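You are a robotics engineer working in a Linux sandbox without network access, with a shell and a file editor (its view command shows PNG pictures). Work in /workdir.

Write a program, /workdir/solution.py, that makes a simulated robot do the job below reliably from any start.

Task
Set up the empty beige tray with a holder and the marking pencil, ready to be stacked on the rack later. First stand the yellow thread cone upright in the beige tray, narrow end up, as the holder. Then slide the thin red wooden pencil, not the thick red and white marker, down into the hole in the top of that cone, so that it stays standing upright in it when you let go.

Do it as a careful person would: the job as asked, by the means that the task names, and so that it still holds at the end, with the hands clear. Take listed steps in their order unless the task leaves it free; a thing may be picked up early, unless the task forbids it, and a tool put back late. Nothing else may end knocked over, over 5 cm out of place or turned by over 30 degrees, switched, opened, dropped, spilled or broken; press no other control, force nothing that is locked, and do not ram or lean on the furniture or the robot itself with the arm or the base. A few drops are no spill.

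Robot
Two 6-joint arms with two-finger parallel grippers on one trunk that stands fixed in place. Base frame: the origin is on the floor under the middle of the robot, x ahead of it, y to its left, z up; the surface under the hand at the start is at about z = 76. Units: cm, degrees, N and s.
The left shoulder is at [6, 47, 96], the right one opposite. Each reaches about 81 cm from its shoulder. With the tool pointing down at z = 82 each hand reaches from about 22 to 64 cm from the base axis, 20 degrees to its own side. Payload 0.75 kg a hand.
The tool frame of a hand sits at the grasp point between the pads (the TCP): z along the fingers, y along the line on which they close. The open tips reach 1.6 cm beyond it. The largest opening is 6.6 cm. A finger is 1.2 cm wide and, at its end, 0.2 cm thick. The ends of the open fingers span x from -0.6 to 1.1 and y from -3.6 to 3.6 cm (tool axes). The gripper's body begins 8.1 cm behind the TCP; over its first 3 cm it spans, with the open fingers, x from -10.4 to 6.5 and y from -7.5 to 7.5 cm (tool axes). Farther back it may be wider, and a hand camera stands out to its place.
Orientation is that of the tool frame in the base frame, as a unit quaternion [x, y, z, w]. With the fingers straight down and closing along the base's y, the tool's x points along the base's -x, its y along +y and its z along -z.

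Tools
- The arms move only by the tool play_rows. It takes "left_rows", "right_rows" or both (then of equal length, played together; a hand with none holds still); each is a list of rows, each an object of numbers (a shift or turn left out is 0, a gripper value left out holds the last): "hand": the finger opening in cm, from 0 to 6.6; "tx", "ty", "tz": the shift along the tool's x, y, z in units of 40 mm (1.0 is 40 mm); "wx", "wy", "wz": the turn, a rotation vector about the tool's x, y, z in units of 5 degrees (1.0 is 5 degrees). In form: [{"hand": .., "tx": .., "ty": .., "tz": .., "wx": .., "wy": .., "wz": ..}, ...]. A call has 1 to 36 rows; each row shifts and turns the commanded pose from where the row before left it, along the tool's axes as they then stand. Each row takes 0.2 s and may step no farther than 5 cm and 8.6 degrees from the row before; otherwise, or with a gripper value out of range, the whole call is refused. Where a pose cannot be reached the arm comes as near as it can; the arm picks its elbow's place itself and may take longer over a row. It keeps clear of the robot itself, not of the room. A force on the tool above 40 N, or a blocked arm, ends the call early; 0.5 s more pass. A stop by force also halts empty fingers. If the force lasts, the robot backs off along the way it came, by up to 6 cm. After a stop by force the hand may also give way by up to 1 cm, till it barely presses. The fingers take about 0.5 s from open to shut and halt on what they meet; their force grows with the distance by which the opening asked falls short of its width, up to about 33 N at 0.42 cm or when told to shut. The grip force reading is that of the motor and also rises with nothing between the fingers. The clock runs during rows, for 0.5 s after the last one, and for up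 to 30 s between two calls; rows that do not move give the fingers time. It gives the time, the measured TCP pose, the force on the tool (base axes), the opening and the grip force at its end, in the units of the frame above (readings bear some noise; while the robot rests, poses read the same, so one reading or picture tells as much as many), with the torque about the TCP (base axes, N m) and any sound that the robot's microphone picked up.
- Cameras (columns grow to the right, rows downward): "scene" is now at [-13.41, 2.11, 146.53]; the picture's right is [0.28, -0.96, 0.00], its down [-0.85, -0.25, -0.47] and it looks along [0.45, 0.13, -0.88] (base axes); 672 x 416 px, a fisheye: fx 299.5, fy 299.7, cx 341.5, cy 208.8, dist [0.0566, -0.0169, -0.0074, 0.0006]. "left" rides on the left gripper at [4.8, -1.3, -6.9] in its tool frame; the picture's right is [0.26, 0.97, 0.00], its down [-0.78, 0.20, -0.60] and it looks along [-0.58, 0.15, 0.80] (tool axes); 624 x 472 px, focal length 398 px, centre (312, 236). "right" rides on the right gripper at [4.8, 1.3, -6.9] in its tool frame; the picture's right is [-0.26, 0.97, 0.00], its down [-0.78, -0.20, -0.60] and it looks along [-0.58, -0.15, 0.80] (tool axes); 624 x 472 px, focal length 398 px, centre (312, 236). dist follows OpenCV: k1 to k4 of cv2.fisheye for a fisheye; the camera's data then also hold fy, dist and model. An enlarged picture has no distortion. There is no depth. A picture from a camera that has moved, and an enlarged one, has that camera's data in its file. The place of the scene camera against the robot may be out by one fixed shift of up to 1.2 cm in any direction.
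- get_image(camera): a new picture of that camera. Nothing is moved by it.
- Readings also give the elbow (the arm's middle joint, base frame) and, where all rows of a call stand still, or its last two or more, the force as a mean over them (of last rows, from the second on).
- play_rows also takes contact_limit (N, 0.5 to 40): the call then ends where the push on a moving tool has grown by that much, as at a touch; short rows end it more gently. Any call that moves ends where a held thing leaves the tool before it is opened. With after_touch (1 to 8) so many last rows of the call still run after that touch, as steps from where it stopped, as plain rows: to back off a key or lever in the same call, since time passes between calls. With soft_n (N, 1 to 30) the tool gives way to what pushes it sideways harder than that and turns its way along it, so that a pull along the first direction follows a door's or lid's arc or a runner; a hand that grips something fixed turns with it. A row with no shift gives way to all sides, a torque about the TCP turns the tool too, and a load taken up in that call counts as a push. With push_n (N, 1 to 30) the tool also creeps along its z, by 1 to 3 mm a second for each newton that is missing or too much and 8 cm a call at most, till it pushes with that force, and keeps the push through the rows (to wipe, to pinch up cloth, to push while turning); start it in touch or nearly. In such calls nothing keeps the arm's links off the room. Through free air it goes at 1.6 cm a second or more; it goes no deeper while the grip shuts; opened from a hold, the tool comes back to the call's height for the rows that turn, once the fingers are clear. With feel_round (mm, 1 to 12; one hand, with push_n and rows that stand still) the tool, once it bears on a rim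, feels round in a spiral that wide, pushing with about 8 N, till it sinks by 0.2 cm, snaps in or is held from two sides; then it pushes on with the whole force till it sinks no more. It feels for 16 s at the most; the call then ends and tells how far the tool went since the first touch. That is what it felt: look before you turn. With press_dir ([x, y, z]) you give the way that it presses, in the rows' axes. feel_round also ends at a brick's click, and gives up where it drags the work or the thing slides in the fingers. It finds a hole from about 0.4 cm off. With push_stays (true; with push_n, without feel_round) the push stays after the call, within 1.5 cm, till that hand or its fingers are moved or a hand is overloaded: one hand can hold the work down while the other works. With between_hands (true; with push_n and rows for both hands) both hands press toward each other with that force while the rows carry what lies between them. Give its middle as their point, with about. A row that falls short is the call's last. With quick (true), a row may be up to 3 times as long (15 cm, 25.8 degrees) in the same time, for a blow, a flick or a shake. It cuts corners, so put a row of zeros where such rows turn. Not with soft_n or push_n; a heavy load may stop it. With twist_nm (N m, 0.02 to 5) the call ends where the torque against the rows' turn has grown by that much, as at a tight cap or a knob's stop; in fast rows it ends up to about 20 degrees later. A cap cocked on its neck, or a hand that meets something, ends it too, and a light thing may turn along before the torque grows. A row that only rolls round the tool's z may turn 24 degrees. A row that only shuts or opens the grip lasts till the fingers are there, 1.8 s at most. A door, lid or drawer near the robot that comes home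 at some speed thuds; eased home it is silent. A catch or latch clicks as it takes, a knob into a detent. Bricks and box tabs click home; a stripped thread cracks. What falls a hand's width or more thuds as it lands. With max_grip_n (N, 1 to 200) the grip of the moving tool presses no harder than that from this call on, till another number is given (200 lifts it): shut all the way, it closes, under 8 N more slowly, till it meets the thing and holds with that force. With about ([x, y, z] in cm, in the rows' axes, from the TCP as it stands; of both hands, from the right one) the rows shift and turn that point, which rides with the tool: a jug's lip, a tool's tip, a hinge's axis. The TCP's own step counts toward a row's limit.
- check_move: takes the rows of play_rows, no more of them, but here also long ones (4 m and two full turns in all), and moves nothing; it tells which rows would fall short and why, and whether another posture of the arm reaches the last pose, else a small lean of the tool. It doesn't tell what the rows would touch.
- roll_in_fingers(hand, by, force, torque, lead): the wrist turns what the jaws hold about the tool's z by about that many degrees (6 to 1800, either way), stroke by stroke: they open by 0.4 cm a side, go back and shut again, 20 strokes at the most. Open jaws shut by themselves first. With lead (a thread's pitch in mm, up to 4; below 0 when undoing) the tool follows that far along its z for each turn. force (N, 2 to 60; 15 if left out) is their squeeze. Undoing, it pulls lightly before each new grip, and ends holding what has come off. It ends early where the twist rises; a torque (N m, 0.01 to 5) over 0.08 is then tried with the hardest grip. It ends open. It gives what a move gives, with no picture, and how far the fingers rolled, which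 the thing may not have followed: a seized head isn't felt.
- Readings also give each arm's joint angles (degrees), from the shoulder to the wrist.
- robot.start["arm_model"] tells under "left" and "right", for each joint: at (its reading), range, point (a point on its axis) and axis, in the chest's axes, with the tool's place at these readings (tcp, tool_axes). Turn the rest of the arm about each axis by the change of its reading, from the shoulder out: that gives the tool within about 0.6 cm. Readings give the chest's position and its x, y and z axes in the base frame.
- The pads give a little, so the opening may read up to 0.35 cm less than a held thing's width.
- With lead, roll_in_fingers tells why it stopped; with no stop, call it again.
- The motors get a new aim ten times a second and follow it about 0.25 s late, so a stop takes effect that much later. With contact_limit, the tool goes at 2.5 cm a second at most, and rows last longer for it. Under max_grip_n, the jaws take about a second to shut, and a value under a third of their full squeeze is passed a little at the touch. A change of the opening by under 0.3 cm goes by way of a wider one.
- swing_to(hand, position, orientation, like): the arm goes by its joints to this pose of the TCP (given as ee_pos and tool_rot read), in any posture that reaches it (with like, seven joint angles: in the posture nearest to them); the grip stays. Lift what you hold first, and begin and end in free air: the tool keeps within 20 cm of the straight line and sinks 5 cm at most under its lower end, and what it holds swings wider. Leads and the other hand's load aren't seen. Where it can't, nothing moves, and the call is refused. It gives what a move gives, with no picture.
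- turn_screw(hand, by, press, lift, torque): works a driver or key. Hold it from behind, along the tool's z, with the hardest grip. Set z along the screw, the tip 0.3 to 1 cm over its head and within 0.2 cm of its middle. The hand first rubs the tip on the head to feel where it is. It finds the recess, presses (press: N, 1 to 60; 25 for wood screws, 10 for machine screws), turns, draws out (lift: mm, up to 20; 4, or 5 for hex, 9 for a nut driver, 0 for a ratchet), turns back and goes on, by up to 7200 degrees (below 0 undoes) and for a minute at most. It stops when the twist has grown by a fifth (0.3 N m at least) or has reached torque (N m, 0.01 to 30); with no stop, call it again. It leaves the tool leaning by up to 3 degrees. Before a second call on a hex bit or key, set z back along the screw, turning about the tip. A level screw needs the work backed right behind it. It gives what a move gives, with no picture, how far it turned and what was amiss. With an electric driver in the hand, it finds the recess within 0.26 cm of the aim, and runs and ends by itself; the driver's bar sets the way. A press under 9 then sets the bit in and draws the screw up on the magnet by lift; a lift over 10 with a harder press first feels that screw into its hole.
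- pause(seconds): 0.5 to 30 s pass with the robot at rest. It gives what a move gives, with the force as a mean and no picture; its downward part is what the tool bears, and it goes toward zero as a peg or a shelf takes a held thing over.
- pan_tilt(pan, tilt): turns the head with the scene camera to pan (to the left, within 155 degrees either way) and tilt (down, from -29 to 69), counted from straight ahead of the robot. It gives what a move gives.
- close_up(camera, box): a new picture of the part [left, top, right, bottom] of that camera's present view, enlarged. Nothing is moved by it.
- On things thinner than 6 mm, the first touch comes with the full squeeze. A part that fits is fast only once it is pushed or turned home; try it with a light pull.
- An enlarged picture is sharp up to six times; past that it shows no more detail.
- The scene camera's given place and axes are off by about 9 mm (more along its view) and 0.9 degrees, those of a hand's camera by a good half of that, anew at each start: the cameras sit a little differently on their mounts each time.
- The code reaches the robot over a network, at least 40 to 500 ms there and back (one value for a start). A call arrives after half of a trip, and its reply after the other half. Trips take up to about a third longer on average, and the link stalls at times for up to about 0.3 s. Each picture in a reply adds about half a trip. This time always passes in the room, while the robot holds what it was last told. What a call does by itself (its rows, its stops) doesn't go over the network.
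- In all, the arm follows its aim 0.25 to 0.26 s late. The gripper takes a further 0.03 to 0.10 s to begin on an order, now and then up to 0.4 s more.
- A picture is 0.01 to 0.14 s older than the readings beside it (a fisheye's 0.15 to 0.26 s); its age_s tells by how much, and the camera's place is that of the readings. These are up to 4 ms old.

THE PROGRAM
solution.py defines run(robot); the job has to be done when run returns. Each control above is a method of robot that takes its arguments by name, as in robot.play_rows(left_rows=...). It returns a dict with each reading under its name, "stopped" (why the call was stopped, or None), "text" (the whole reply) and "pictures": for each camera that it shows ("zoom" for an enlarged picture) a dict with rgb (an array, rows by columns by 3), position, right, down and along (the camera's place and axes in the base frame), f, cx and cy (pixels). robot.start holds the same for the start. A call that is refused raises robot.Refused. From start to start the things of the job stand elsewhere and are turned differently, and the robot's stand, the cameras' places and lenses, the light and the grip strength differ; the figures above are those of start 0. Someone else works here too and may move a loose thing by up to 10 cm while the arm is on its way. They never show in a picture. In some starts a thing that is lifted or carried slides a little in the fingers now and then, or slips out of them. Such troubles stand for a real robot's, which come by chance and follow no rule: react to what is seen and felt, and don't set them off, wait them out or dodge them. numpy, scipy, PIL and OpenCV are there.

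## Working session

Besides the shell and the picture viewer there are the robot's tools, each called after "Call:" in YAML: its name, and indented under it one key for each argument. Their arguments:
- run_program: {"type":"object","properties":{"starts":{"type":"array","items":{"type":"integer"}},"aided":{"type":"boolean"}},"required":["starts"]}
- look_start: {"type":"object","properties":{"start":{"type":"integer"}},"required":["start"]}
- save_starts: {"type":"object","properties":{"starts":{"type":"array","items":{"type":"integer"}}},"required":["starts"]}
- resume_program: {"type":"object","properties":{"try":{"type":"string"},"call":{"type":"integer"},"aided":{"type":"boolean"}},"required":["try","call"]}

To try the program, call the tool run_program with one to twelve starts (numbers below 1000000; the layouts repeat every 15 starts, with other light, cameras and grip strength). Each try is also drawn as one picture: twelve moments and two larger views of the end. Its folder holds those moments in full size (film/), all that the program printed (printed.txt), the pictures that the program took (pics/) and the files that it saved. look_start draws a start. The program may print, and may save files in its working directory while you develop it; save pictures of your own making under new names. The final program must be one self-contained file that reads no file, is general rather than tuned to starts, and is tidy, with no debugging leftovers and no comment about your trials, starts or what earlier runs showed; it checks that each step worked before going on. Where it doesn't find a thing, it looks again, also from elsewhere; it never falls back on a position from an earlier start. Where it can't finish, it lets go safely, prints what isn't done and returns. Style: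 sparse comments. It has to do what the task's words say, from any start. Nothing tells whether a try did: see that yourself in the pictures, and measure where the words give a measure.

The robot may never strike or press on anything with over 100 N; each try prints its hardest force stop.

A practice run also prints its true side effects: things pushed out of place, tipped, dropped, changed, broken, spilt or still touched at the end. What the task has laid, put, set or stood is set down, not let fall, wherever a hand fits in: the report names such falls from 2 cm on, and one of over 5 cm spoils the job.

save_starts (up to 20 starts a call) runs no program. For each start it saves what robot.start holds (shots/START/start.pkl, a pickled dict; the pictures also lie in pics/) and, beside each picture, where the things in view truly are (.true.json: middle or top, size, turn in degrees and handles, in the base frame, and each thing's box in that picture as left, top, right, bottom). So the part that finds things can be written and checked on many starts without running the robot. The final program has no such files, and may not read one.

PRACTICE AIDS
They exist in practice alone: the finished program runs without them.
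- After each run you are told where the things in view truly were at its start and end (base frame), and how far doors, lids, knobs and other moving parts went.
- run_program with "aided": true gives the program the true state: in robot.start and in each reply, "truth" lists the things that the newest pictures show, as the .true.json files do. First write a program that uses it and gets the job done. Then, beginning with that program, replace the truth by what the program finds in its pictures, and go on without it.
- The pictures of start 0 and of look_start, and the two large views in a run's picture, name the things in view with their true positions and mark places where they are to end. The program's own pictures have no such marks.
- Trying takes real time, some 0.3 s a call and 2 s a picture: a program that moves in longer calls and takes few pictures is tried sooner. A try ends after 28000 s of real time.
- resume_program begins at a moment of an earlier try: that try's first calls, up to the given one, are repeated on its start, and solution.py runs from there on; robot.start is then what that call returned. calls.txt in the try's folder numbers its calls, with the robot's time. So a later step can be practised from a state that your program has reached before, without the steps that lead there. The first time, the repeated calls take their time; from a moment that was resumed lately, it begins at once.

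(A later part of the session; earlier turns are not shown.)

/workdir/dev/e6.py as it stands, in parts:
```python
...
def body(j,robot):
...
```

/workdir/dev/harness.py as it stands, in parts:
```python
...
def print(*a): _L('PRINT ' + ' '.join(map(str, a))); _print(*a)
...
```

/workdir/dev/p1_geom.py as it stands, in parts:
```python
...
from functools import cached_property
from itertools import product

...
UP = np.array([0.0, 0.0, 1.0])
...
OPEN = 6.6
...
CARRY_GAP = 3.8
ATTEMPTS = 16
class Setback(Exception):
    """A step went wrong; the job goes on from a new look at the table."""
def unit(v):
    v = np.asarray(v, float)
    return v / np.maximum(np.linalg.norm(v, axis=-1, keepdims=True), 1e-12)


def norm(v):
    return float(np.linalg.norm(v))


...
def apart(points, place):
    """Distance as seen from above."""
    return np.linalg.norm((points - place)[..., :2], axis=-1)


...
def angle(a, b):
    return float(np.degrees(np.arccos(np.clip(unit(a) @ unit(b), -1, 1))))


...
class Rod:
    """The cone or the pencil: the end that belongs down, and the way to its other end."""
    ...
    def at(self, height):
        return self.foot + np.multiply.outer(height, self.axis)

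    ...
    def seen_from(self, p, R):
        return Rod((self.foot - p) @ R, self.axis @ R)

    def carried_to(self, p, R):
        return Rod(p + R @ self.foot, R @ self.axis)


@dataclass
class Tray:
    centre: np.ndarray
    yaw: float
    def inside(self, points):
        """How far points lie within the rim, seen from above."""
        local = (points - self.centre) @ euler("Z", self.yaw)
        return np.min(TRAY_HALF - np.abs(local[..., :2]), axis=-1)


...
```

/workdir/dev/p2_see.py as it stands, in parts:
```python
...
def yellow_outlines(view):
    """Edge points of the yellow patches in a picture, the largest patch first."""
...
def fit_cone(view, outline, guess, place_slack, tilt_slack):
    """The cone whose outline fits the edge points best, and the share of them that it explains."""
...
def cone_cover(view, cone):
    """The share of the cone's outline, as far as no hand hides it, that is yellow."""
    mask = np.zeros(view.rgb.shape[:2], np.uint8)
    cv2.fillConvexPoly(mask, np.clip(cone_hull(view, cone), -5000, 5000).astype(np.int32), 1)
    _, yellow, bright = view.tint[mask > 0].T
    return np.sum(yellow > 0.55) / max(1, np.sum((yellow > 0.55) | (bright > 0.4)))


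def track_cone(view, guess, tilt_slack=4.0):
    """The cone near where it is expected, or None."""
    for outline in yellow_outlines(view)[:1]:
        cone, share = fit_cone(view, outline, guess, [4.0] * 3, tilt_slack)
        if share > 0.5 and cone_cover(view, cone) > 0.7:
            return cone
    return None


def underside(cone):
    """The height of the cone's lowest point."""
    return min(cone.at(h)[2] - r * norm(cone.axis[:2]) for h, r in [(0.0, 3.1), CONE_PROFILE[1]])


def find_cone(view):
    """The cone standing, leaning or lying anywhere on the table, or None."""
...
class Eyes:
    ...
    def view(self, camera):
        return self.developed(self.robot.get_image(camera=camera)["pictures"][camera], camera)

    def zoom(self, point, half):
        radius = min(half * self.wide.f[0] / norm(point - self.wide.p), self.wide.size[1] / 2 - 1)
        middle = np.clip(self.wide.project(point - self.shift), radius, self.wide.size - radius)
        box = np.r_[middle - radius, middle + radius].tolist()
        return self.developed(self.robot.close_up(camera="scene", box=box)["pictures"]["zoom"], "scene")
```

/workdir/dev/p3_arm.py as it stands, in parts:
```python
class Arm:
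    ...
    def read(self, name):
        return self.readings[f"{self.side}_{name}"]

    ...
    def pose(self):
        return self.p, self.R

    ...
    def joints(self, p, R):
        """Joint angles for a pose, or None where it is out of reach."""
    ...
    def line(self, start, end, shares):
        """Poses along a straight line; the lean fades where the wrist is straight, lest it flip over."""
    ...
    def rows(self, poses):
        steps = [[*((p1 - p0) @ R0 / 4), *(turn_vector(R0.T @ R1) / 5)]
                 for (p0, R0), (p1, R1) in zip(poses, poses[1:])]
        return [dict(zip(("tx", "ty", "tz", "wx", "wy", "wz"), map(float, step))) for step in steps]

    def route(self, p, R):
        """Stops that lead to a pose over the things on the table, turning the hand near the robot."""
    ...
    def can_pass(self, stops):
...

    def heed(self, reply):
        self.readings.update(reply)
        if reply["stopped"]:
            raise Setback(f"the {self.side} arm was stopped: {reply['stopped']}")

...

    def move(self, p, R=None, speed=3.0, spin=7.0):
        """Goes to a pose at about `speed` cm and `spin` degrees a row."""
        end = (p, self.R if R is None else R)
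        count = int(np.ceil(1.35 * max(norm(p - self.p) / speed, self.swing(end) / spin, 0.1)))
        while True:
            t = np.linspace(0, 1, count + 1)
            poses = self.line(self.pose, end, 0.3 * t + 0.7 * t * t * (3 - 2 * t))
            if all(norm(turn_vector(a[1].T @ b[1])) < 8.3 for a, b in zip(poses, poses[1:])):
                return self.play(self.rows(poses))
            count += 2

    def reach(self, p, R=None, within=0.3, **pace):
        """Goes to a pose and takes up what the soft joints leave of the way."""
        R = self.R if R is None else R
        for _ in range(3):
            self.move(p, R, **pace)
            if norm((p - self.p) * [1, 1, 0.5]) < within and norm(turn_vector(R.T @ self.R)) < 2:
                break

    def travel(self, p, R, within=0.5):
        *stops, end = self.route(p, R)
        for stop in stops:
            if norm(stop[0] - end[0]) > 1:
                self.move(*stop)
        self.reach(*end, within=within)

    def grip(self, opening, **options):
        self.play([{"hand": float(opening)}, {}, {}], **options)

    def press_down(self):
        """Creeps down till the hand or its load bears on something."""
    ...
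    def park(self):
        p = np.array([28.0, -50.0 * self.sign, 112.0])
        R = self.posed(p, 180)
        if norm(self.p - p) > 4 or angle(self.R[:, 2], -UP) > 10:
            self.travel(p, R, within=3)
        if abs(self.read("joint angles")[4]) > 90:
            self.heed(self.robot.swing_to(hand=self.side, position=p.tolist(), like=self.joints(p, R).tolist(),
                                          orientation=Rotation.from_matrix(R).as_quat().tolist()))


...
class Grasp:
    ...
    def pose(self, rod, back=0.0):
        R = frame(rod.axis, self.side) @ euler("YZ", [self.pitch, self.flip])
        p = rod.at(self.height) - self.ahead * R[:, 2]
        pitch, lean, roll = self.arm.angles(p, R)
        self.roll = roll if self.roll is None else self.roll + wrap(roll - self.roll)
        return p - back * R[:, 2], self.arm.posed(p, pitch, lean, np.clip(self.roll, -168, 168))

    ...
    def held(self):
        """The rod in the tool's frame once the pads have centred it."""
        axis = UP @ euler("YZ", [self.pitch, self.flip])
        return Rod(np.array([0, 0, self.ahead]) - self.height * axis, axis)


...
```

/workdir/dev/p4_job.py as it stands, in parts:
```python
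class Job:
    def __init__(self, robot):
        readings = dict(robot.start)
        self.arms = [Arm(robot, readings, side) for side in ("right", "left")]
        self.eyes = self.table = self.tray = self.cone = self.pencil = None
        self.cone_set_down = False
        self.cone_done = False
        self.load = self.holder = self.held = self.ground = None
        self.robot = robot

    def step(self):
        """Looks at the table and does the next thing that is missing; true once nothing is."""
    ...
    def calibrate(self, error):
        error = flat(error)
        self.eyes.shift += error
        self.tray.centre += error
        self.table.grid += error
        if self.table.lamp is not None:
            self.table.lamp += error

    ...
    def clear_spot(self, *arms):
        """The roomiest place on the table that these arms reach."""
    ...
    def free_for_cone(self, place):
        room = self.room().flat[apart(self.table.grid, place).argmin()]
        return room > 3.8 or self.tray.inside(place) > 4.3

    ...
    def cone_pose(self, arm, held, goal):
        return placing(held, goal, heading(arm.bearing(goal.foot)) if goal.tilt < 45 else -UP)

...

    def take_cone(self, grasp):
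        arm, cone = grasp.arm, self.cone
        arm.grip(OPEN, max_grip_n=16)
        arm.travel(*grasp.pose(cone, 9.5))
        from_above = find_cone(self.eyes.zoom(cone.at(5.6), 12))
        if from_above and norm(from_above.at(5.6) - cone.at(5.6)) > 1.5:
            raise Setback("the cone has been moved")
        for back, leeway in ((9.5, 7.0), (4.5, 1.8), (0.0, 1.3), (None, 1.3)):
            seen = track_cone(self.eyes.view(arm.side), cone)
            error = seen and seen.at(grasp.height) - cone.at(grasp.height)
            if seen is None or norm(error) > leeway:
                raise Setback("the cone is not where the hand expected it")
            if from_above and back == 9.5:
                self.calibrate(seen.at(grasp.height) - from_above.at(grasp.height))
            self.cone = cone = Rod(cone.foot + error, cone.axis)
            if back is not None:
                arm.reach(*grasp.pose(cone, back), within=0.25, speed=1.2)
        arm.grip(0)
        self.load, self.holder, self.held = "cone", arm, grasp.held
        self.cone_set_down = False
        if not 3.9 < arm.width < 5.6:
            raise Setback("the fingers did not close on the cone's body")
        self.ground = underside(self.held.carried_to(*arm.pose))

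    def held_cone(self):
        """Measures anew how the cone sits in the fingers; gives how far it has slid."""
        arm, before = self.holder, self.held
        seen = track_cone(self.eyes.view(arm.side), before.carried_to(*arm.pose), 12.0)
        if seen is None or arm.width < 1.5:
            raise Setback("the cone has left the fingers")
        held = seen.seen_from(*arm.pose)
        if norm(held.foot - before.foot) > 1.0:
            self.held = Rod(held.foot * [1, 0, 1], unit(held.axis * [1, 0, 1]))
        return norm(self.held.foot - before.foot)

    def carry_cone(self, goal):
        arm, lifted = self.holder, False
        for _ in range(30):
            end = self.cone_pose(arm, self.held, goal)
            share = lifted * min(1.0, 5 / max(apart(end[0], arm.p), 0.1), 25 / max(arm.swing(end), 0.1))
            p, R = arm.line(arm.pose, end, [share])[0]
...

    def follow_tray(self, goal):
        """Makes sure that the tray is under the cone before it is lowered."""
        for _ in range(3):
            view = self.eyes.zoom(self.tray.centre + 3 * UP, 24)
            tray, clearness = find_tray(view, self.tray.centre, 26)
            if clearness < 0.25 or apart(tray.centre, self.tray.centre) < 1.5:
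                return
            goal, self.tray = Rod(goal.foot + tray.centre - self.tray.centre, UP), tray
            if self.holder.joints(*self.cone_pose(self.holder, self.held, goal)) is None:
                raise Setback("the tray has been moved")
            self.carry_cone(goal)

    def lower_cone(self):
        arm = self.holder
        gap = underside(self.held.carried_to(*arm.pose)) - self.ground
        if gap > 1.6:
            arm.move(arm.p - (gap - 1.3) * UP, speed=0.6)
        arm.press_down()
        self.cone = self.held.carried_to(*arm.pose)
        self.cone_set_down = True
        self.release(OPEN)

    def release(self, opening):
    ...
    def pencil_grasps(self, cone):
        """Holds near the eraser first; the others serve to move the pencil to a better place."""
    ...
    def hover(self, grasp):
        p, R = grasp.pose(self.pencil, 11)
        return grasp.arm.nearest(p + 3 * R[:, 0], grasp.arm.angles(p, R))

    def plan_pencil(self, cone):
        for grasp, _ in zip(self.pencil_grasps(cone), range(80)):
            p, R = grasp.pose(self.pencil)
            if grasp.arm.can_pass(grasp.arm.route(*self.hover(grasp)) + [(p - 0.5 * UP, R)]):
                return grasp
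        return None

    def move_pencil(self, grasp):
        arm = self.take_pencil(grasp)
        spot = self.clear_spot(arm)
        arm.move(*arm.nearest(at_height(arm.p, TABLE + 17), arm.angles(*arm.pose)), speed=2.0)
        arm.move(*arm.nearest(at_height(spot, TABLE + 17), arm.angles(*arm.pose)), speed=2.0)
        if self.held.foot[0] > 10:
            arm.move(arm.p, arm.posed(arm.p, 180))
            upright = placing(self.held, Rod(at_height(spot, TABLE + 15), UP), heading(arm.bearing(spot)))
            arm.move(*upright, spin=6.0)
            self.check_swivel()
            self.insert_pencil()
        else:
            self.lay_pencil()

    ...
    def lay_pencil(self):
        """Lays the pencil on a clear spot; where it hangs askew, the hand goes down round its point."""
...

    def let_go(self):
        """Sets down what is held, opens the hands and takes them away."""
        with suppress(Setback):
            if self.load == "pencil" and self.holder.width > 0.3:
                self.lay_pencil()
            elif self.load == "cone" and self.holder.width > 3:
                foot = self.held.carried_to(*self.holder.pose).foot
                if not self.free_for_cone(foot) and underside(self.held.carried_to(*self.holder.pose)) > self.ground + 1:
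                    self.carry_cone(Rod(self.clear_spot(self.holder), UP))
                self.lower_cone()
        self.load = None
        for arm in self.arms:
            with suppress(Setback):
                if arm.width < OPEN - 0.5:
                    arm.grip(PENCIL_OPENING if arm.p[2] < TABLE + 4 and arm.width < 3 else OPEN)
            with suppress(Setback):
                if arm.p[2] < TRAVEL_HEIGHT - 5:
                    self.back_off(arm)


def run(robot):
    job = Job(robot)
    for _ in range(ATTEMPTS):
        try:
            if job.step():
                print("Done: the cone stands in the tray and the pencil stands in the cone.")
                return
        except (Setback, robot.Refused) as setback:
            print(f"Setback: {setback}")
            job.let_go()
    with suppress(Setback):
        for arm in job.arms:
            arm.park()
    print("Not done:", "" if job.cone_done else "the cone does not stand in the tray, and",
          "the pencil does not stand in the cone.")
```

```bash
cd /workdir && python3 - <<'E'
p='dev/p2_see.py'; s=open(p).read()
old=s[s.index('def track_cone'):s.index('def underside')]
new='''def track_cone(view, guess, tilt_slack=4.0):
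    """The cone near where it is expected, or None."""
    best, least = None, 1.25
    for outline, slide in product(yellow_outlines(view)[:1], (0, -3, -6, 3)):
        cone, share = fit_cone(view, outline, Rod(guess.at(slide), guess.axis), [4.0] * 3, tilt_slack)
        cover = cone_cover(view, cone)
        if share > 0.5 and cover > 0.7 and share + cover > least:
            best, least = cone, share + cover + 0.03
            if cover > 0.88:
                break
    return best


'''
s=s.replace(old,new)
open(p,'w').write(s)

p='dev/p4_job.py'; s=open(p).read()
old=s[s.index('    def take_cone'):s.index('    def follow_tray')]
new='''    def take_cone(self, grasp):
        arm, cone = grasp.arm, self.cone
        arm.grip(OPEN, max_grip_n=16)
        arm.travel(*grasp.pose(cone, 9.5))
        from_above = find_cone(self.eyes.zoom(cone.at(5.6), 12))
        if from_above and norm(from_above.at(5.6) - cone.at(5.6)) > 1.5:
            raise Setback("the cone has been moved")
        for back, leeway in ((9.5, 7.0), (4.5, 1.8), (0.3, 1.3), (0.3, 1.3), (0.3, 1.3)):
            seen = track_cone(self.eyes.view(arm.side), cone)
            error = seen and seen.at(grasp.height) - cone.at(grasp.height)
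            if seen is None or norm(error) > leeway:
                raise Setback("the cone is not where the hand expected it")
            if from_above and back == 9.5:
                self.calibrate(seen.at(grasp.height) - from_above.at(grasp.height))
            self.cone = cone = Rod(cone.foot + error, cone.axis)
            p, R = grasp.pose(cone, back)
            if norm(p - arm.p) > 0.5:
                arm.reach(p, R, within=0.25, speed=1.2)
            elif back < 1:
                break
        arm.grip(0)
        self.load, self.holder, self.held = "cone", arm, cone.seen_from(*arm.pose).centred()
        self.ground, self.cone_set_down = underside(self.held.carried_to(*arm.pose)), False
        if not 3.9 < arm.width < 5.7:
            raise Setback("the fingers did not close on the cone's body")
        self.glimpse = self.cone_in_hand()

    def cone_in_hand(self):
        arm = self.holder
        seen = track_cone(self.eyes.view(arm.side), self.held.carried_to(*arm.pose), 20.0)
        if seen is None or arm.width < 1.5:
            raise Setback("the cone has left the fingers")
        return seen.seen_from(*arm.pose).centred()

    def cone_slid(self):
        seen = self.cone_in_hand()
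        slid = norm(seen.at(7.0) - self.glimpse.at(7.0)) > 0.9 or angle(seen.axis, self.glimpse.axis) > 6
        if slid:
            self.held = self.glimpse = seen
        return slid

    def carry_cone(self, goal):
        """Carries the cone low over the table, with a look at it after every stretch."""
        arm = self.holder
        for _ in range(30):
            end = self.cone_pose(arm, self.held, goal)
            way, swing = apart(end[0], arm.p), arm.swing(end)
            lifted = underside(self.held.carried_to(*arm.pose)) > self.ground + CARRY_GAP - 0.7
            if lifted and way < 0.7 and swing < 4:
                return
            p, R = arm.line(arm.pose, end, [lifted / max(1.0, way / 5, swing / 25)])[0]
            arm.move(p + UP * (self.ground + CARRY_GAP - underside(self.held.carried_to(p, R))), R, speed=1.0, spin=5.0)
            if self.cone_slid():
                cone = self.held.carried_to(*arm.pose)
                if cone.tilt < 15 and self.free_for_cone(cone.foot):
                    raise Setback("the cone has slid in the fingers")
        raise Setback("the cone could not be carried to its place")

'''
s=s.replace(old,new)
s=s.replace("self.load = self.holder = self.held = self.ground = None","self.load = self.holder = self.held = self.glimpse = self.ground = None\n        self.misses = 0")
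s=s.replace("return room > 3.8 or self.tray.inside(place) > 4.3","return room > 3.8 or self.tray.inside(place) > 4.3 or apart(place, self.cone.foot) < 1.5")
old=s[s.index('    def plan_pencil'):s.index('    def move_pencil')]
new='''    def plan_pencil(self, cone):
        """A grasp that the arm can make, if possible with room to spare toward the robot's body."""
        for margin in (1.5 + self.misses, 1.0, 0.0):
            for grasp in islice(self.pencil_grasps(cone), 120):
                p, R = grasp.pose(self.pencil)
                if grasp.arm.can_pass(grasp.arm.route(*self.hover(grasp)) + [(p, R), (p - [margin, 0, 0.5], R)]):
                    return grasp
        return None

'''
s=s.replace(old,new)
s=s.replace('''        arm.press_down()
        arm.move(arm.p + 0.8 * UP)
        arm.grip(0)
        if not 0.35 < arm.width < 0.95:
''','''        for opening in (1.5, 0) if abs(arm.R[2, 1]) > 0.1 else (0,):
            arm.press_down()
            arm.move(arm.p + 0.8 * UP)
            arm.grip(opening)
        if not 0.35 < arm.width < 0.95:
            self.misses += 1
''')
old=s[s.index('    def let_go'):s.index('        self.load = None\n        for arm in self.arms:\n            with')]
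new='''    def let_go(self):
        """Sets down what is held, opens the hands and takes them away."""
        if self.load == "pencil" and self.holder.width > 0.3:
            with suppress(Setback):
                self.lay_pencil()
        elif self.load == "cone" and self.holder.width > 2:
            cone = self.held.carried_to(*self.holder.pose)
            if not self.free_for_cone(cone.foot) and underside(cone) > self.ground + 1:
                with suppress(Setback):
                    self.carry_cone(Rod(self.clear_spot(self.holder), UP))
            with suppress(Setback):
                self.lower_cone()
'''
s=s.replace(old,new)
open(p,'w').write(s)
p='dev/p1_geom.py'; s=open(p).read()
s=s.replace("from itertools import product","from itertools import islice, product")
s=s.replace('''        return Rod(p + R @ self.foot, R @ self.axis)
''','''        return Rod(p + R @ self.foot, R @ self.axis)

    def centred(self):
        """A rod in the tool's frame, put midway between the pads."""
        return Rod(self.foot * [1, 0, 1], unit(self.axis * [1, 0, 1]))
''')
open(p,'w').write(s)
p='dev/harness.py'; s=open(p).read()
s=s.replace("held_cone","cone_slid")
open(p,'w').write(s)
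E
./build
```

```text
1320 solution.py
```

```bash
cd /workdir && python3 - <<'E'
p='dev/p4_job.py'; s=open(p).read()
s=s.replace('''        self.glimpse = self.cone_in_hand()

''','''        self.glimpse = self.cone_in_hand()
        if cone.tilt > 6:
            self.held, self.ground = self.glimpse, underside(self.glimpse.carried_to(*arm.pose))

''')
s=s.replace('''        """Sets down what is held, opens the hands and takes them away."""
''','''        """Sets down what is held, opens the hands and takes them away."""
        if self.load:
            with suppress(Setback):
                self.holder.play([{}] * 3)
''')
old=s[s.index('def run(robot)'):]
new='''def run(robot):
    job = Job(robot)
    for _ in range(ATTEMPTS):
        try:
            if job.step():
                print("Done: the cone stands in the tray and the pencil stands in the cone.")
                return
        except (Setback, robot.Refused, ValueError) as setback:
            print(f"Setback: {setback}")
            job.let_go()
    with suppress(Setback):
        for arm in job.arms:
            arm.park()
    if not job.cone_done:
        print("Not done: the cone does not stand in the tray.")
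    print("Not done: the pencil does not stand in the cone.")
'''
s=s.replace(old,new)
open(p,'w').write(s)
p='dev/p3_arm.py'; s=open(p).read()
old=s[s.index('    def heed'):s.index('    def move(')]
new='''    def order(self, control, **arguments):
        try:
            reply = control(**arguments)
        except self.robot.Refused as refusal:
            raise Setback(f"the {self.side} arm refused a move: {refusal}") from refusal
        self.readings.update(reply)
        if reply["stopped"]:
            raise Setback(f"the {self.side} arm was stopped: {reply['stopped']}")

    def play(self, rows, **options):
        for i in range(0, len(rows), 36):
            self.order(self.robot.play_rows, **{f"{self.side}_rows": rows[i:i + 36]}, **options)

'''
s=s.replace(old,new)
s=s.replace('''            self.heed(self.robot.swing_to(hand=self.side, position=p.tolist(), like=self.joints(p, R).tolist(),
                                          orientation=Rotation.from_matrix(R).as_quat().tolist()))''','''            self.order(self.robot.swing_to, hand=self.side, position=p.tolist(), like=self.joints(p, R).tolist(),
                       orientation=Rotation.from_matrix(R).as_quat().tolist())''')
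open(p,'w').write(s)
E
./build
```

```text
1330 solution.py
```

Call:
run_program:
  starts: [5,20,6,8,9,10,11,13]
  aided: true

```text
start 5: the program ran to its end; ended at 1038 s after 2060 calls; force stops 0; side effects: none; picture: runs/011_start5/film.png
truly, at the start (base frame, cm): thread cone middle [26.5, -15.8, 81.8], turned 59.0 degrees; button tray middle [31.1, 4.0, 77.0], turned 76.0 degrees; pencil middle [23.0, -33.9, 76.4], turned 82.0 degrees; thread cone middle [53.0, 24.0, 88.2], turned 90.0 degrees; full bobbin middle [65.3, 40.0, 76.8], turned 90.0 degrees; empty bobbin middle [65.3, 36.8, 76.8], turned 90.0 degrees; bobbin tray middle [67.0, 40.0, 76.8], turned 94.0 degrees; empty bobbin middle [68.7, 43.2, 76.8], turned 90.0 degrees; full bobbin middle [68.7, 40.0, 76.8], turned 90.0 degrees; full bobbin middle [68.7, 36.8, 76.8], turned 90.0 degrees
truly, at the end (base frame, cm): thread cone middle [30.8, 4.3, 82.2], turned 64.0 degrees; button tray middle [31.1, 4.0, 77.0], turned 76.0 degrees; pencil middle [22.1, -33.7, 76.4], turned 76.0 degrees; marker pen middle [32.5, -52.8, 76.9], turned 90.0 degrees; lamp gooseneck middle [62.8, -45.7, 92.3], turned to 0.2 degrees (shut 0.0, open -30.0); pattern weight middle [51.0, -60.0, 78.2], turned 90.0 degrees; lamp button middle [56.1, -44.5, 79.7], slid to -0.0 (shut 0.0, open 0.2); gooseneck lamp middle [54.5, -44.5, 77.7], turned 90.0 degrees; thread cone middle [53.0, 24.0, 88.2], turned 90.0 degrees
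truly, parts that move: lamp gooseneck turns from 0 (shut) to -30 (open) degrees: 0.2 at the start, 0.2 to 0.2 on the way, 0.2 at the end; lamp button slides from 0 (shut) to 2 (open) mm: -0 at the start, -0 to -0 on the way, -0 at the end
Setback: the cone has slid in the fingers
Setback: the fingers did not close on the pencil
Setback: the fingers did not close on the pencil
Setback: the fingers did not close on the pencil
Setback: the fingers did not close on the pencil
Setback: the fingers did not close on the pencil
Setback: the fingers did not close on the pencil
Setback: the fingers did not close on the pencil
Setback: the fingers did not close on the pencil
Setback: the pencil is not where the hand expected it
Setback: the fingers did not close on the pencil
Setback: the fingers did not close on the pencil
Setback: the fingers did not close on the pencil
Setback: the fingers did not close on the pencil
Setback: the pencil is not where the hand expected it
Not done: the pencil does not stand in the cone.

start 20: the program ran to its end; ended at 617 s after 541 calls; force stops 0; side effects: none; picture: runs/011_start20/film.png
truly, at the start (base frame, cm): thread cone middle [26.5, -15.8, 81.8], turned 59.0 degrees; button tray middle [31.1, 4.0, 77.0], turned 76.0 degrees; pencil middle [23.0, -33.9, 76.4], turned 81.0 degrees; thread cone middle [53.0, 24.0, 88.2], turned 90.0 degrees; full bobbin middle [65.3, 40.0, 76.8], turned 90.0 degrees; empty bobbin middle [65.3, 36.8, 76.8], turned 90.0 degrees; bobbin tray middle [67.0, 40.0, 76.8], turned 94.0 degrees; lamp gooseneck middle [62.8, -45.7, 92.3], turned to 0.2 degrees (shut 0.0, open -30.0); empty bobbin middle [68.7, 43.2, 76.8], turned 90.0 degrees; full bobbin middle [68.7, 40.0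, 76.8], turned 90.0 degrees; marker pen middle [32.5, -52.8, 76.9], turned 90.0 degrees; full bobbin middle [68.7, 36.8, 76.8], turned 90.0 degrees; lamp button middle [56.1, -44.5, 79.7], slid to -0.0 (shut 0.0, open 0.2)
truly, at the end (base frame, cm): thread cone middle [31.4, 4.3, 82.2], turned 65.0 degrees; button tray middle [31.1, 4.0, 77.0], turned 76.0 degrees; pencil middle [21.3, -33.5, 76.3], turned 75.0 degrees; marker pen middle [32.5, -52.8, 76.9], turned 90.0 degrees; lamp gooseneck middle [62.8, -45.7, 92.3], turned to 0.2 degrees (shut 0.0, open -30.0); pattern weight middle [51.0, -60.0, 78.2], turned 90.0 degrees; lamp button middle [56.1, -44.5, 79.7], slid to -0.0 (shut 0.0, open 0.2); thread cone middle [53.0, 24.0, 88.2], turned 90.0 degrees; gooseneck lamp middle [54.5, -44.5, 77.7], turned 90.0 degrees
truly, parts that move: lamp gooseneck turns from 0 (shut) to -30 (open) degrees: 0.2 at the start, 0.2 to 0.2 on the way, 0.2 at the end; lamp button slides from 0 (shut) to 2 (open) mm: -0 at the start, -0 to -0 on the way, -0 at the end
Setback: the fingers did not close on the pencil
Setback: the fingers did not close on the pencil
Setback: the pencil is not to be seen
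Setback: the pencil is not to be seen
Setback: the pencil is not to be seen
Setback: the pencil is not to be seen
Setback: the pencil is not to be seen
Setback: the pencil is not to be seen
Setback: the pencil is not to be seen
Setback: the pencil is not to be seen
Setback: the pencil is not to be seen
Setback: the pencil is not to be seen
Setback: the pencil is not to be seen
Setback: the pencil is not to be seen
Setback: the pencil is not to be seen
Not done: the pencil does not stand in the cone.

start 6: the program ran to its end; ended at 214 s after 126 calls; force stops 0; side effects: none; picture: runs/011_start6/film.png
truly, at the start (base frame, cm): thread cone middle [31.7, -12.2, 81.8], turned 38.0 degrees; button tray middle [33.3, 9.7, 77.0], turned 37.0 degrees; pencil middle [36.3, -40.6, 76.4], turned 171.0 degrees; pocket facing middle [51.5, -7.0, 76.0]; test swatch middle [51.0, 8.0, 76.0]; thread cone middle [53.0, 24.0, 88.2], turned 90.0 degrees; lamp gooseneck middle [62.8, -45.7, 92.3], turned to 0.2 degrees (shut 0.0, open -30.0); pocket piece middle [51.5, -23.0, 76.0]; marker pen middle [32.5, -52.7, 76.9], turned 90.0 degrees; lamp button middle [56.1, -44.5, 79.7], slid to -0.0 (shut 0.0, open 0.2); gooseneck lamp middle [54.5, -44.5, 77.7], turned 90.0 degrees
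truly, at the end (base frame, cm): thread cone middle [33.3, 7.4, 82.2], turned 46.0 degrees; button tray middle [33.3, 9.7, 77.0], turned 37.0 degrees; pencil middle [33.5, 7.3, 85.0], turned 116.0 degrees; marker pen middle [32.5, -52.7, 76.9], turned 90.0 degrees; lamp gooseneck middle [62.8, -45.7, 92.3], turned to 0.2 degrees (shut 0.0, open -30.0); pattern weight middle [51.0, -60.0, 78.2], turned 90.0 degrees; thread cone middle [53.0, 24.0, 88.2], turned 90.0 degrees; lamp button middle [56.1, -44.5, 79.7], slid to -0.0 (shut 0.0, open 0.2); gooseneck lamp middle [54.5, -44.5, 77.7], turned 90.0 degrees
truly, parts that move: lamp gooseneck turns from 0 (shut) to -30 (open) degrees: 0.2 at the start, 0.2 to 0.2 on the way, 0.2 at the end; lamp button slides from 0 (shut) to 2 (open) mm: -0 at the start, -0 to -0 on the way, -0 at the end; presser foot lifter turns from 0 (shut) to 70 (open) degrees: -0 at the start, -0 to -0 on the way, -0 at the end; presser foot slides from -1 (shut) to 11 (open) mm: 0.1 at the start, 0.1 to 0.1 on the way, 0.1 at the end; needle bar slides from 0 (shut) to 31 (open) mm: 0 at the start, 0 to 0 on the way, 0 at the end; lamp head turns from 0 (shut) to 40 (open) degrees: 0 at the start, 0 to 0 on the way, 0 at the end
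Setback: the cone has slid in the fingers
Setback: the pencil is not where the hand expected it
Done: the cone stands in the tray and the pencil stands in the cone.

start 8: the program ran to its end; ended at 804 s after 554 calls; force stops 0; side effects: none; picture: runs/011_start8/film.png
truly, at the start (base frame, cm): thread cone middle [33.1, -17.1, 81.8], turned 158.0 degrees; button tray middle [33.7, 7.1, 77.0], turned 83.0 degrees; pencil middle [39.7, -36.6, 76.4], turned -27.0 degrees; pocket facing middle [51.5, 3.0, 76.0]; pocket piece middle [51.5, -13.0, 76.0]; test swatch middle [51.0, 18.0, 76.0]; lamp gooseneck middle [62.8, -35.7, 92.3], turned to 0.2 degrees (shut 0.0, open -30.0); marker pen middle [32.5, -51.1, 76.9], turned 90.0 degrees
truly, at the end (base frame, cm): thread cone middle [37.4, 7.1, 82.2], turned -1.0 degrees; button tray middle [35.9, 7.9, 77.0], turned 86.0 degrees; pencil middle [37.6, 7.1, 84.9], turned 32.0 degrees; marker pen middle [32.5, -51.1, 76.9], turned 90.0 degrees; thread cone middle [53.0, 34.0, 88.2], turned 90.0 degrees; pattern weight middle [51.0, -50.0, 78.2], turned 90.0 degrees; lamp gooseneck middle [62.8, -35.7, 92.3], turned to 0.2 degrees (shut 0.0, open -30.0); pattern weight middle [53.0, -62.0, 78.2], turned 90.0 degrees
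truly, parts that move: lamp gooseneck turns from 0 (shut) to -30 (open) degrees: 0.2 at the start, 0.2 to 0.2 on the way, 0.2 at the end; lamp button slides from 0 (shut) to 2 (open) mm: -0 at the start, -0 to -0 on the way, -0 at the end; presser foot lifter turns from 0 (shut) to 70 (open) degrees: -0 at the start, -0 to -0 on the way, -0 at the end
Setback: the cone has been moved
Setback: the right arm was stopped: stopped in row 2 (right hand): the held thing left the tool; the commanded pose is now the measured one
Setback: the cone has left the fingers
Setback: the pencil is not to be seen
Setback: the pencil is not to be seen
Setback: the pencil is not to be seen
Setback: the pencil is not to be seen
Setback: the pencil is not to be seen
Setback: the pencil is not to be seen
Setback: the pencil is not to be seen
Setback: the pencil is not to be seen
Setback: the pencil is not to be seen
Setback: the pencil is not to be seen
Setback: the pencil is not to be seen
Not done: the pencil does not stand in the cone.

start 9: the program ran to its end; ended at 197 s after 140 calls; force stops 0; side effects: none; picture: runs/011_start9/film.png
truly, at the start (base frame, cm): thread cone middle [44.3, -9.9, 81.8], turned -150.0 degrees; button tray middle [37.8, 11.0, 77.0], turned -83.0 degrees; pencil middle [46.7, -34.1, 76.4], turned 69.0 degrees; pocket facing middle [56.5, -2.0, 76.0]; test swatch middle [56.0, 13.0, 76.0]; thread cone middle [58.0, 29.0, 88.2], turned 90.0 degrees; table drawer middle [42.7, -4.0, 66.2], slid to 0.0 (shut 0.0, open 22.0)
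truly, at the end (base frame, cm): thread cone middle [37.6, 12.0, 82.2], turned -142.0 degrees; button tray middle [37.8, 11.0, 77.0], turned -83.0 degrees; pencil middle [37.4, 11.9, 85.0], turned 16.0 degrees; marker pen middle [37.5, -47.6, 76.9], turned 90.0 degrees; thread cone middle [58.0, 29.0, 88.2], turned 90.0 degrees; pattern weight middle [56.0, -55.0, 78.2], turned 90.0 degrees
truly, parts that move: table drawer slides from 0 (shut) to 220 (open) mm: 0 at the start, 0 to 0 on the way, 0 at the end; lamp button slides from 0 (shut) to 2 (open) mm: -0 at the start, -0 to -0 on the way, -0 at the end; lamp gooseneck turns from 0 (shut) to -30 (open) degrees: 0.2 at the start, 0.2 to 0.2 on the way, 0.2 at the end; presser foot lifter turns from 0 (shut) to 70 (open) degrees: -0 at the start, -0 to -0 on the way, -0 at the end; lamp head turns from 0 (shut) to 40 (open) degrees: 0 at the start, 0 to 0 on the way, 0 at the end
Setback: the cone has been moved
Done: the cone stands in the tray and the pencil stands in the cone.

start 10: the program ran to its end; ended at 171 s after 115 calls; force stops 0; side effects: none; picture: runs/011_start10/film.png
truly, at the start (base frame, cm): thread cone middle [48.7, -30.4, 81.8], turned 105.0 degrees; button tray middle [38.5, -4.2, 77.0], turned -27.0 degrees; pencil middle [39.5, -41.9, 76.4], turned 38.0 degrees; thread cone middle [58.0, 29.0, 88.2], turned 90.0 degrees; lamp gooseneck middle [67.8, -40.7, 92.3], turned to 0.2 degrees (shut 0.0, open -30.0); full bobbin middle [70.3, 45.0, 76.8], turned 90.0 degrees; empty bobbin middle [70.3, 41.8, 76.8], turned 90.0 degrees; bobbin tray middle [72.0, 45.0, 76.8], turned 94.0 degrees; lamp button middle [61.1, -39.5, 79.7], slid to -0.0 (shut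 0.0, open 0.2); empty bobbin middle [73.7, 48.2, 76.8], turned 90.0 degrees; full bobbin middle [73.7, 45.0, 76.8], turned 90.0 degrees; full bobbin middle [73.7, 41.8, 76.8], turned 90.0 degrees; gooseneck lamp middle [59.5, -39.5, 77.7], turned 90.0 degrees; pattern weight middle [56.0, -55.0, 78.2], turned 90.0 degrees
truly, at the end (base frame, cm): thread cone middle [38.6, -5.0, 82.2], turned 134.0 degrees; button tray middle [38.6, -4.0, 77.0], turned -27.0 degrees; pencil middle [38.3, -4.9, 85.0], turned 14.0 degrees; marker pen middle [37.5, -66.8, 76.9], turned 90.0 degrees; thread cone middle [58.0, 29.0, 88.2], turned 90.0 degrees
truly, parts that move: lamp gooseneck turns from 0 (shut) to -30 (open) degrees: 0.2 at the start, 0.2 to 0.2 on the way, 0.2 at the end; lamp button slides from 0 (shut) to 2 (open) mm: -0 at the start, -0 to -0 on the way, -0 at the end; table drawer slides from 0 (shut) to 220 (open) mm: 0 at the start, 0 to 0 on the way, 0 at the end; presser foot lifter turns from 0 (shut) to 70 (open) degrees: -0 at the start, -0 to -0 on the way, -0 at the end; presser foot slides from -1 (shut) to 11 (open) mm: 0.1 at the start, 0.1 to 0.1 on the way, 0.1 at the end; needle bar slides from 0 (shut) to 31 (open) mm: 0 at the start, 0 to 0 on the way, 0 at the end; lamp head turns from 0 (shut) to 40 (open) degrees: 0 at the start, 0 to 0 on the way, 0 at the end
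Done: the cone stands in the tray and the pencil stands in the cone.

start 11: the program ran to its end; ended at 147 s after 113 calls; force stops 0; side effects: none; picture: runs/011_start11/film.png
truly, at the start (base frame, cm): thread cone middle [44.0, -9.4, 81.8], turned 74.0 degrees; button tray middle [34.4, 6.8, 77.0], turned -177.0 degrees; pencil middle [32.9, -34.3, 76.4], turned -167.0 degrees; pocket facing middle [56.5, -2.0, 76.0]; test swatch middle [56.0, 13.0, 76.0]; thread cone middle [58.0, 29.0, 88.2], turned 90.0 degrees; table drawer middle [42.7, -4.0, 66.2], slid to 0.0 (shut 0.0, open 22.0)
truly, at the end (base frame, cm): thread cone middle [34.8, 6.3, 82.2], turned 91.0 degrees; button tray middle [34.5, 7.0, 77.0], turned -177.0 degrees; pencil middle [34.6, 6.3, 85.0], turned 28.0 degrees; marker pen middle [37.5, -46.7, 76.9], turned 90.0 degrees; thread cone middle [58.0, 29.0, 88.2], turned 90.0 degrees; pattern weight middle [56.0, -55.0, 78.2], turned 90.0 degrees
truly, parts that move: table drawer slides from 0 (shut) to 220 (open) mm: 0 at the start, 0 to 0 on the way, 0 at the end; lamp button slides from 0 (shut) to 2 (open) mm: -0 at the start, -0 to -0 on the way, -0 at the end; lamp gooseneck turns from 0 (shut) to -30 (open) degrees: 0.2 at the start, 0.2 to 0.2 on the way, 0.2 at the end; presser foot lifter turns from 0 (shut) to 70 (open) degrees: -0 at the start, -0 to -0 on the way, -0 at the end
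Done: the cone stands in the tray and the pencil stands in the cone.

start 13: the program ran to its end; ended at 152 s after 115 calls; force stops 0; side effects: none; picture: runs/011_start13/film.png
truly, at the start (base frame, cm): thread cone middle [34.5, -22.0, 81.8], turned 33.0 degrees; button tray middle [38.8, -0.8, 77.0], turned -2.0 degrees; pencil middle [39.6, -43.5, 76.4], turned 93.0 degrees; thread cone middle [58.0, 29.0, 88.2], turned 90.0 degrees; lamp gooseneck middle [67.8, -40.7, 92.3], turned to 0.2 degrees (shut 0.0, open -30.0); pattern weight middle [56.0, -55.0, 78.2], turned 90.0 degrees; marker pen middle [37.5, -69.2, 76.9], turned 90.0 degrees; lamp button middle [61.1, -39.5, 79.7], slid to -0.0 (shut 0.0, open 0.2); gooseneck lamp middle [59.5, -39.5, 77.7], turned 90.0 degrees; flat screwdriver middle [63.8, 35.0, 77.2], turned 92.0 degrees; pattern weight middle [58.0, -67.0, 78.2], turned 90.0 degrees
truly, at the end (base frame, cm): thread cone middle [37.2, 0.8, 82.2], turned 44.0 degrees; button tray middle [38.8, -0.7, 77.0], turned -2.0 degrees; pencil middle [37.1, 0.7, 85.0], turned 10.0 degrees; marker pen middle [37.5, -69.2, 76.9], turned 90.0 degrees; thread cone middle [58.0, 29.0, 88.2], turned 90.0 degrees; pattern weight middle [56.0, -55.0, 78.2], turned 90.0 degrees
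truly, parts that move: lamp gooseneck turns from 0 (shut) to -30 (open) degrees: 0.2 at the start, 0.2 to 0.2 on the way, 0.2 at the end; lamp button slides from 0 (shut) to 2 (open) mm: -0 at the start, -0 to -0 on the way, -0 at the end; table drawer slides from 0 (shut) to 220 (open) mm: 0 at the start, 0 to 0 on the way, 0 at the end
Done: the cone stands in the tray and the pencil stands in the cone.
```

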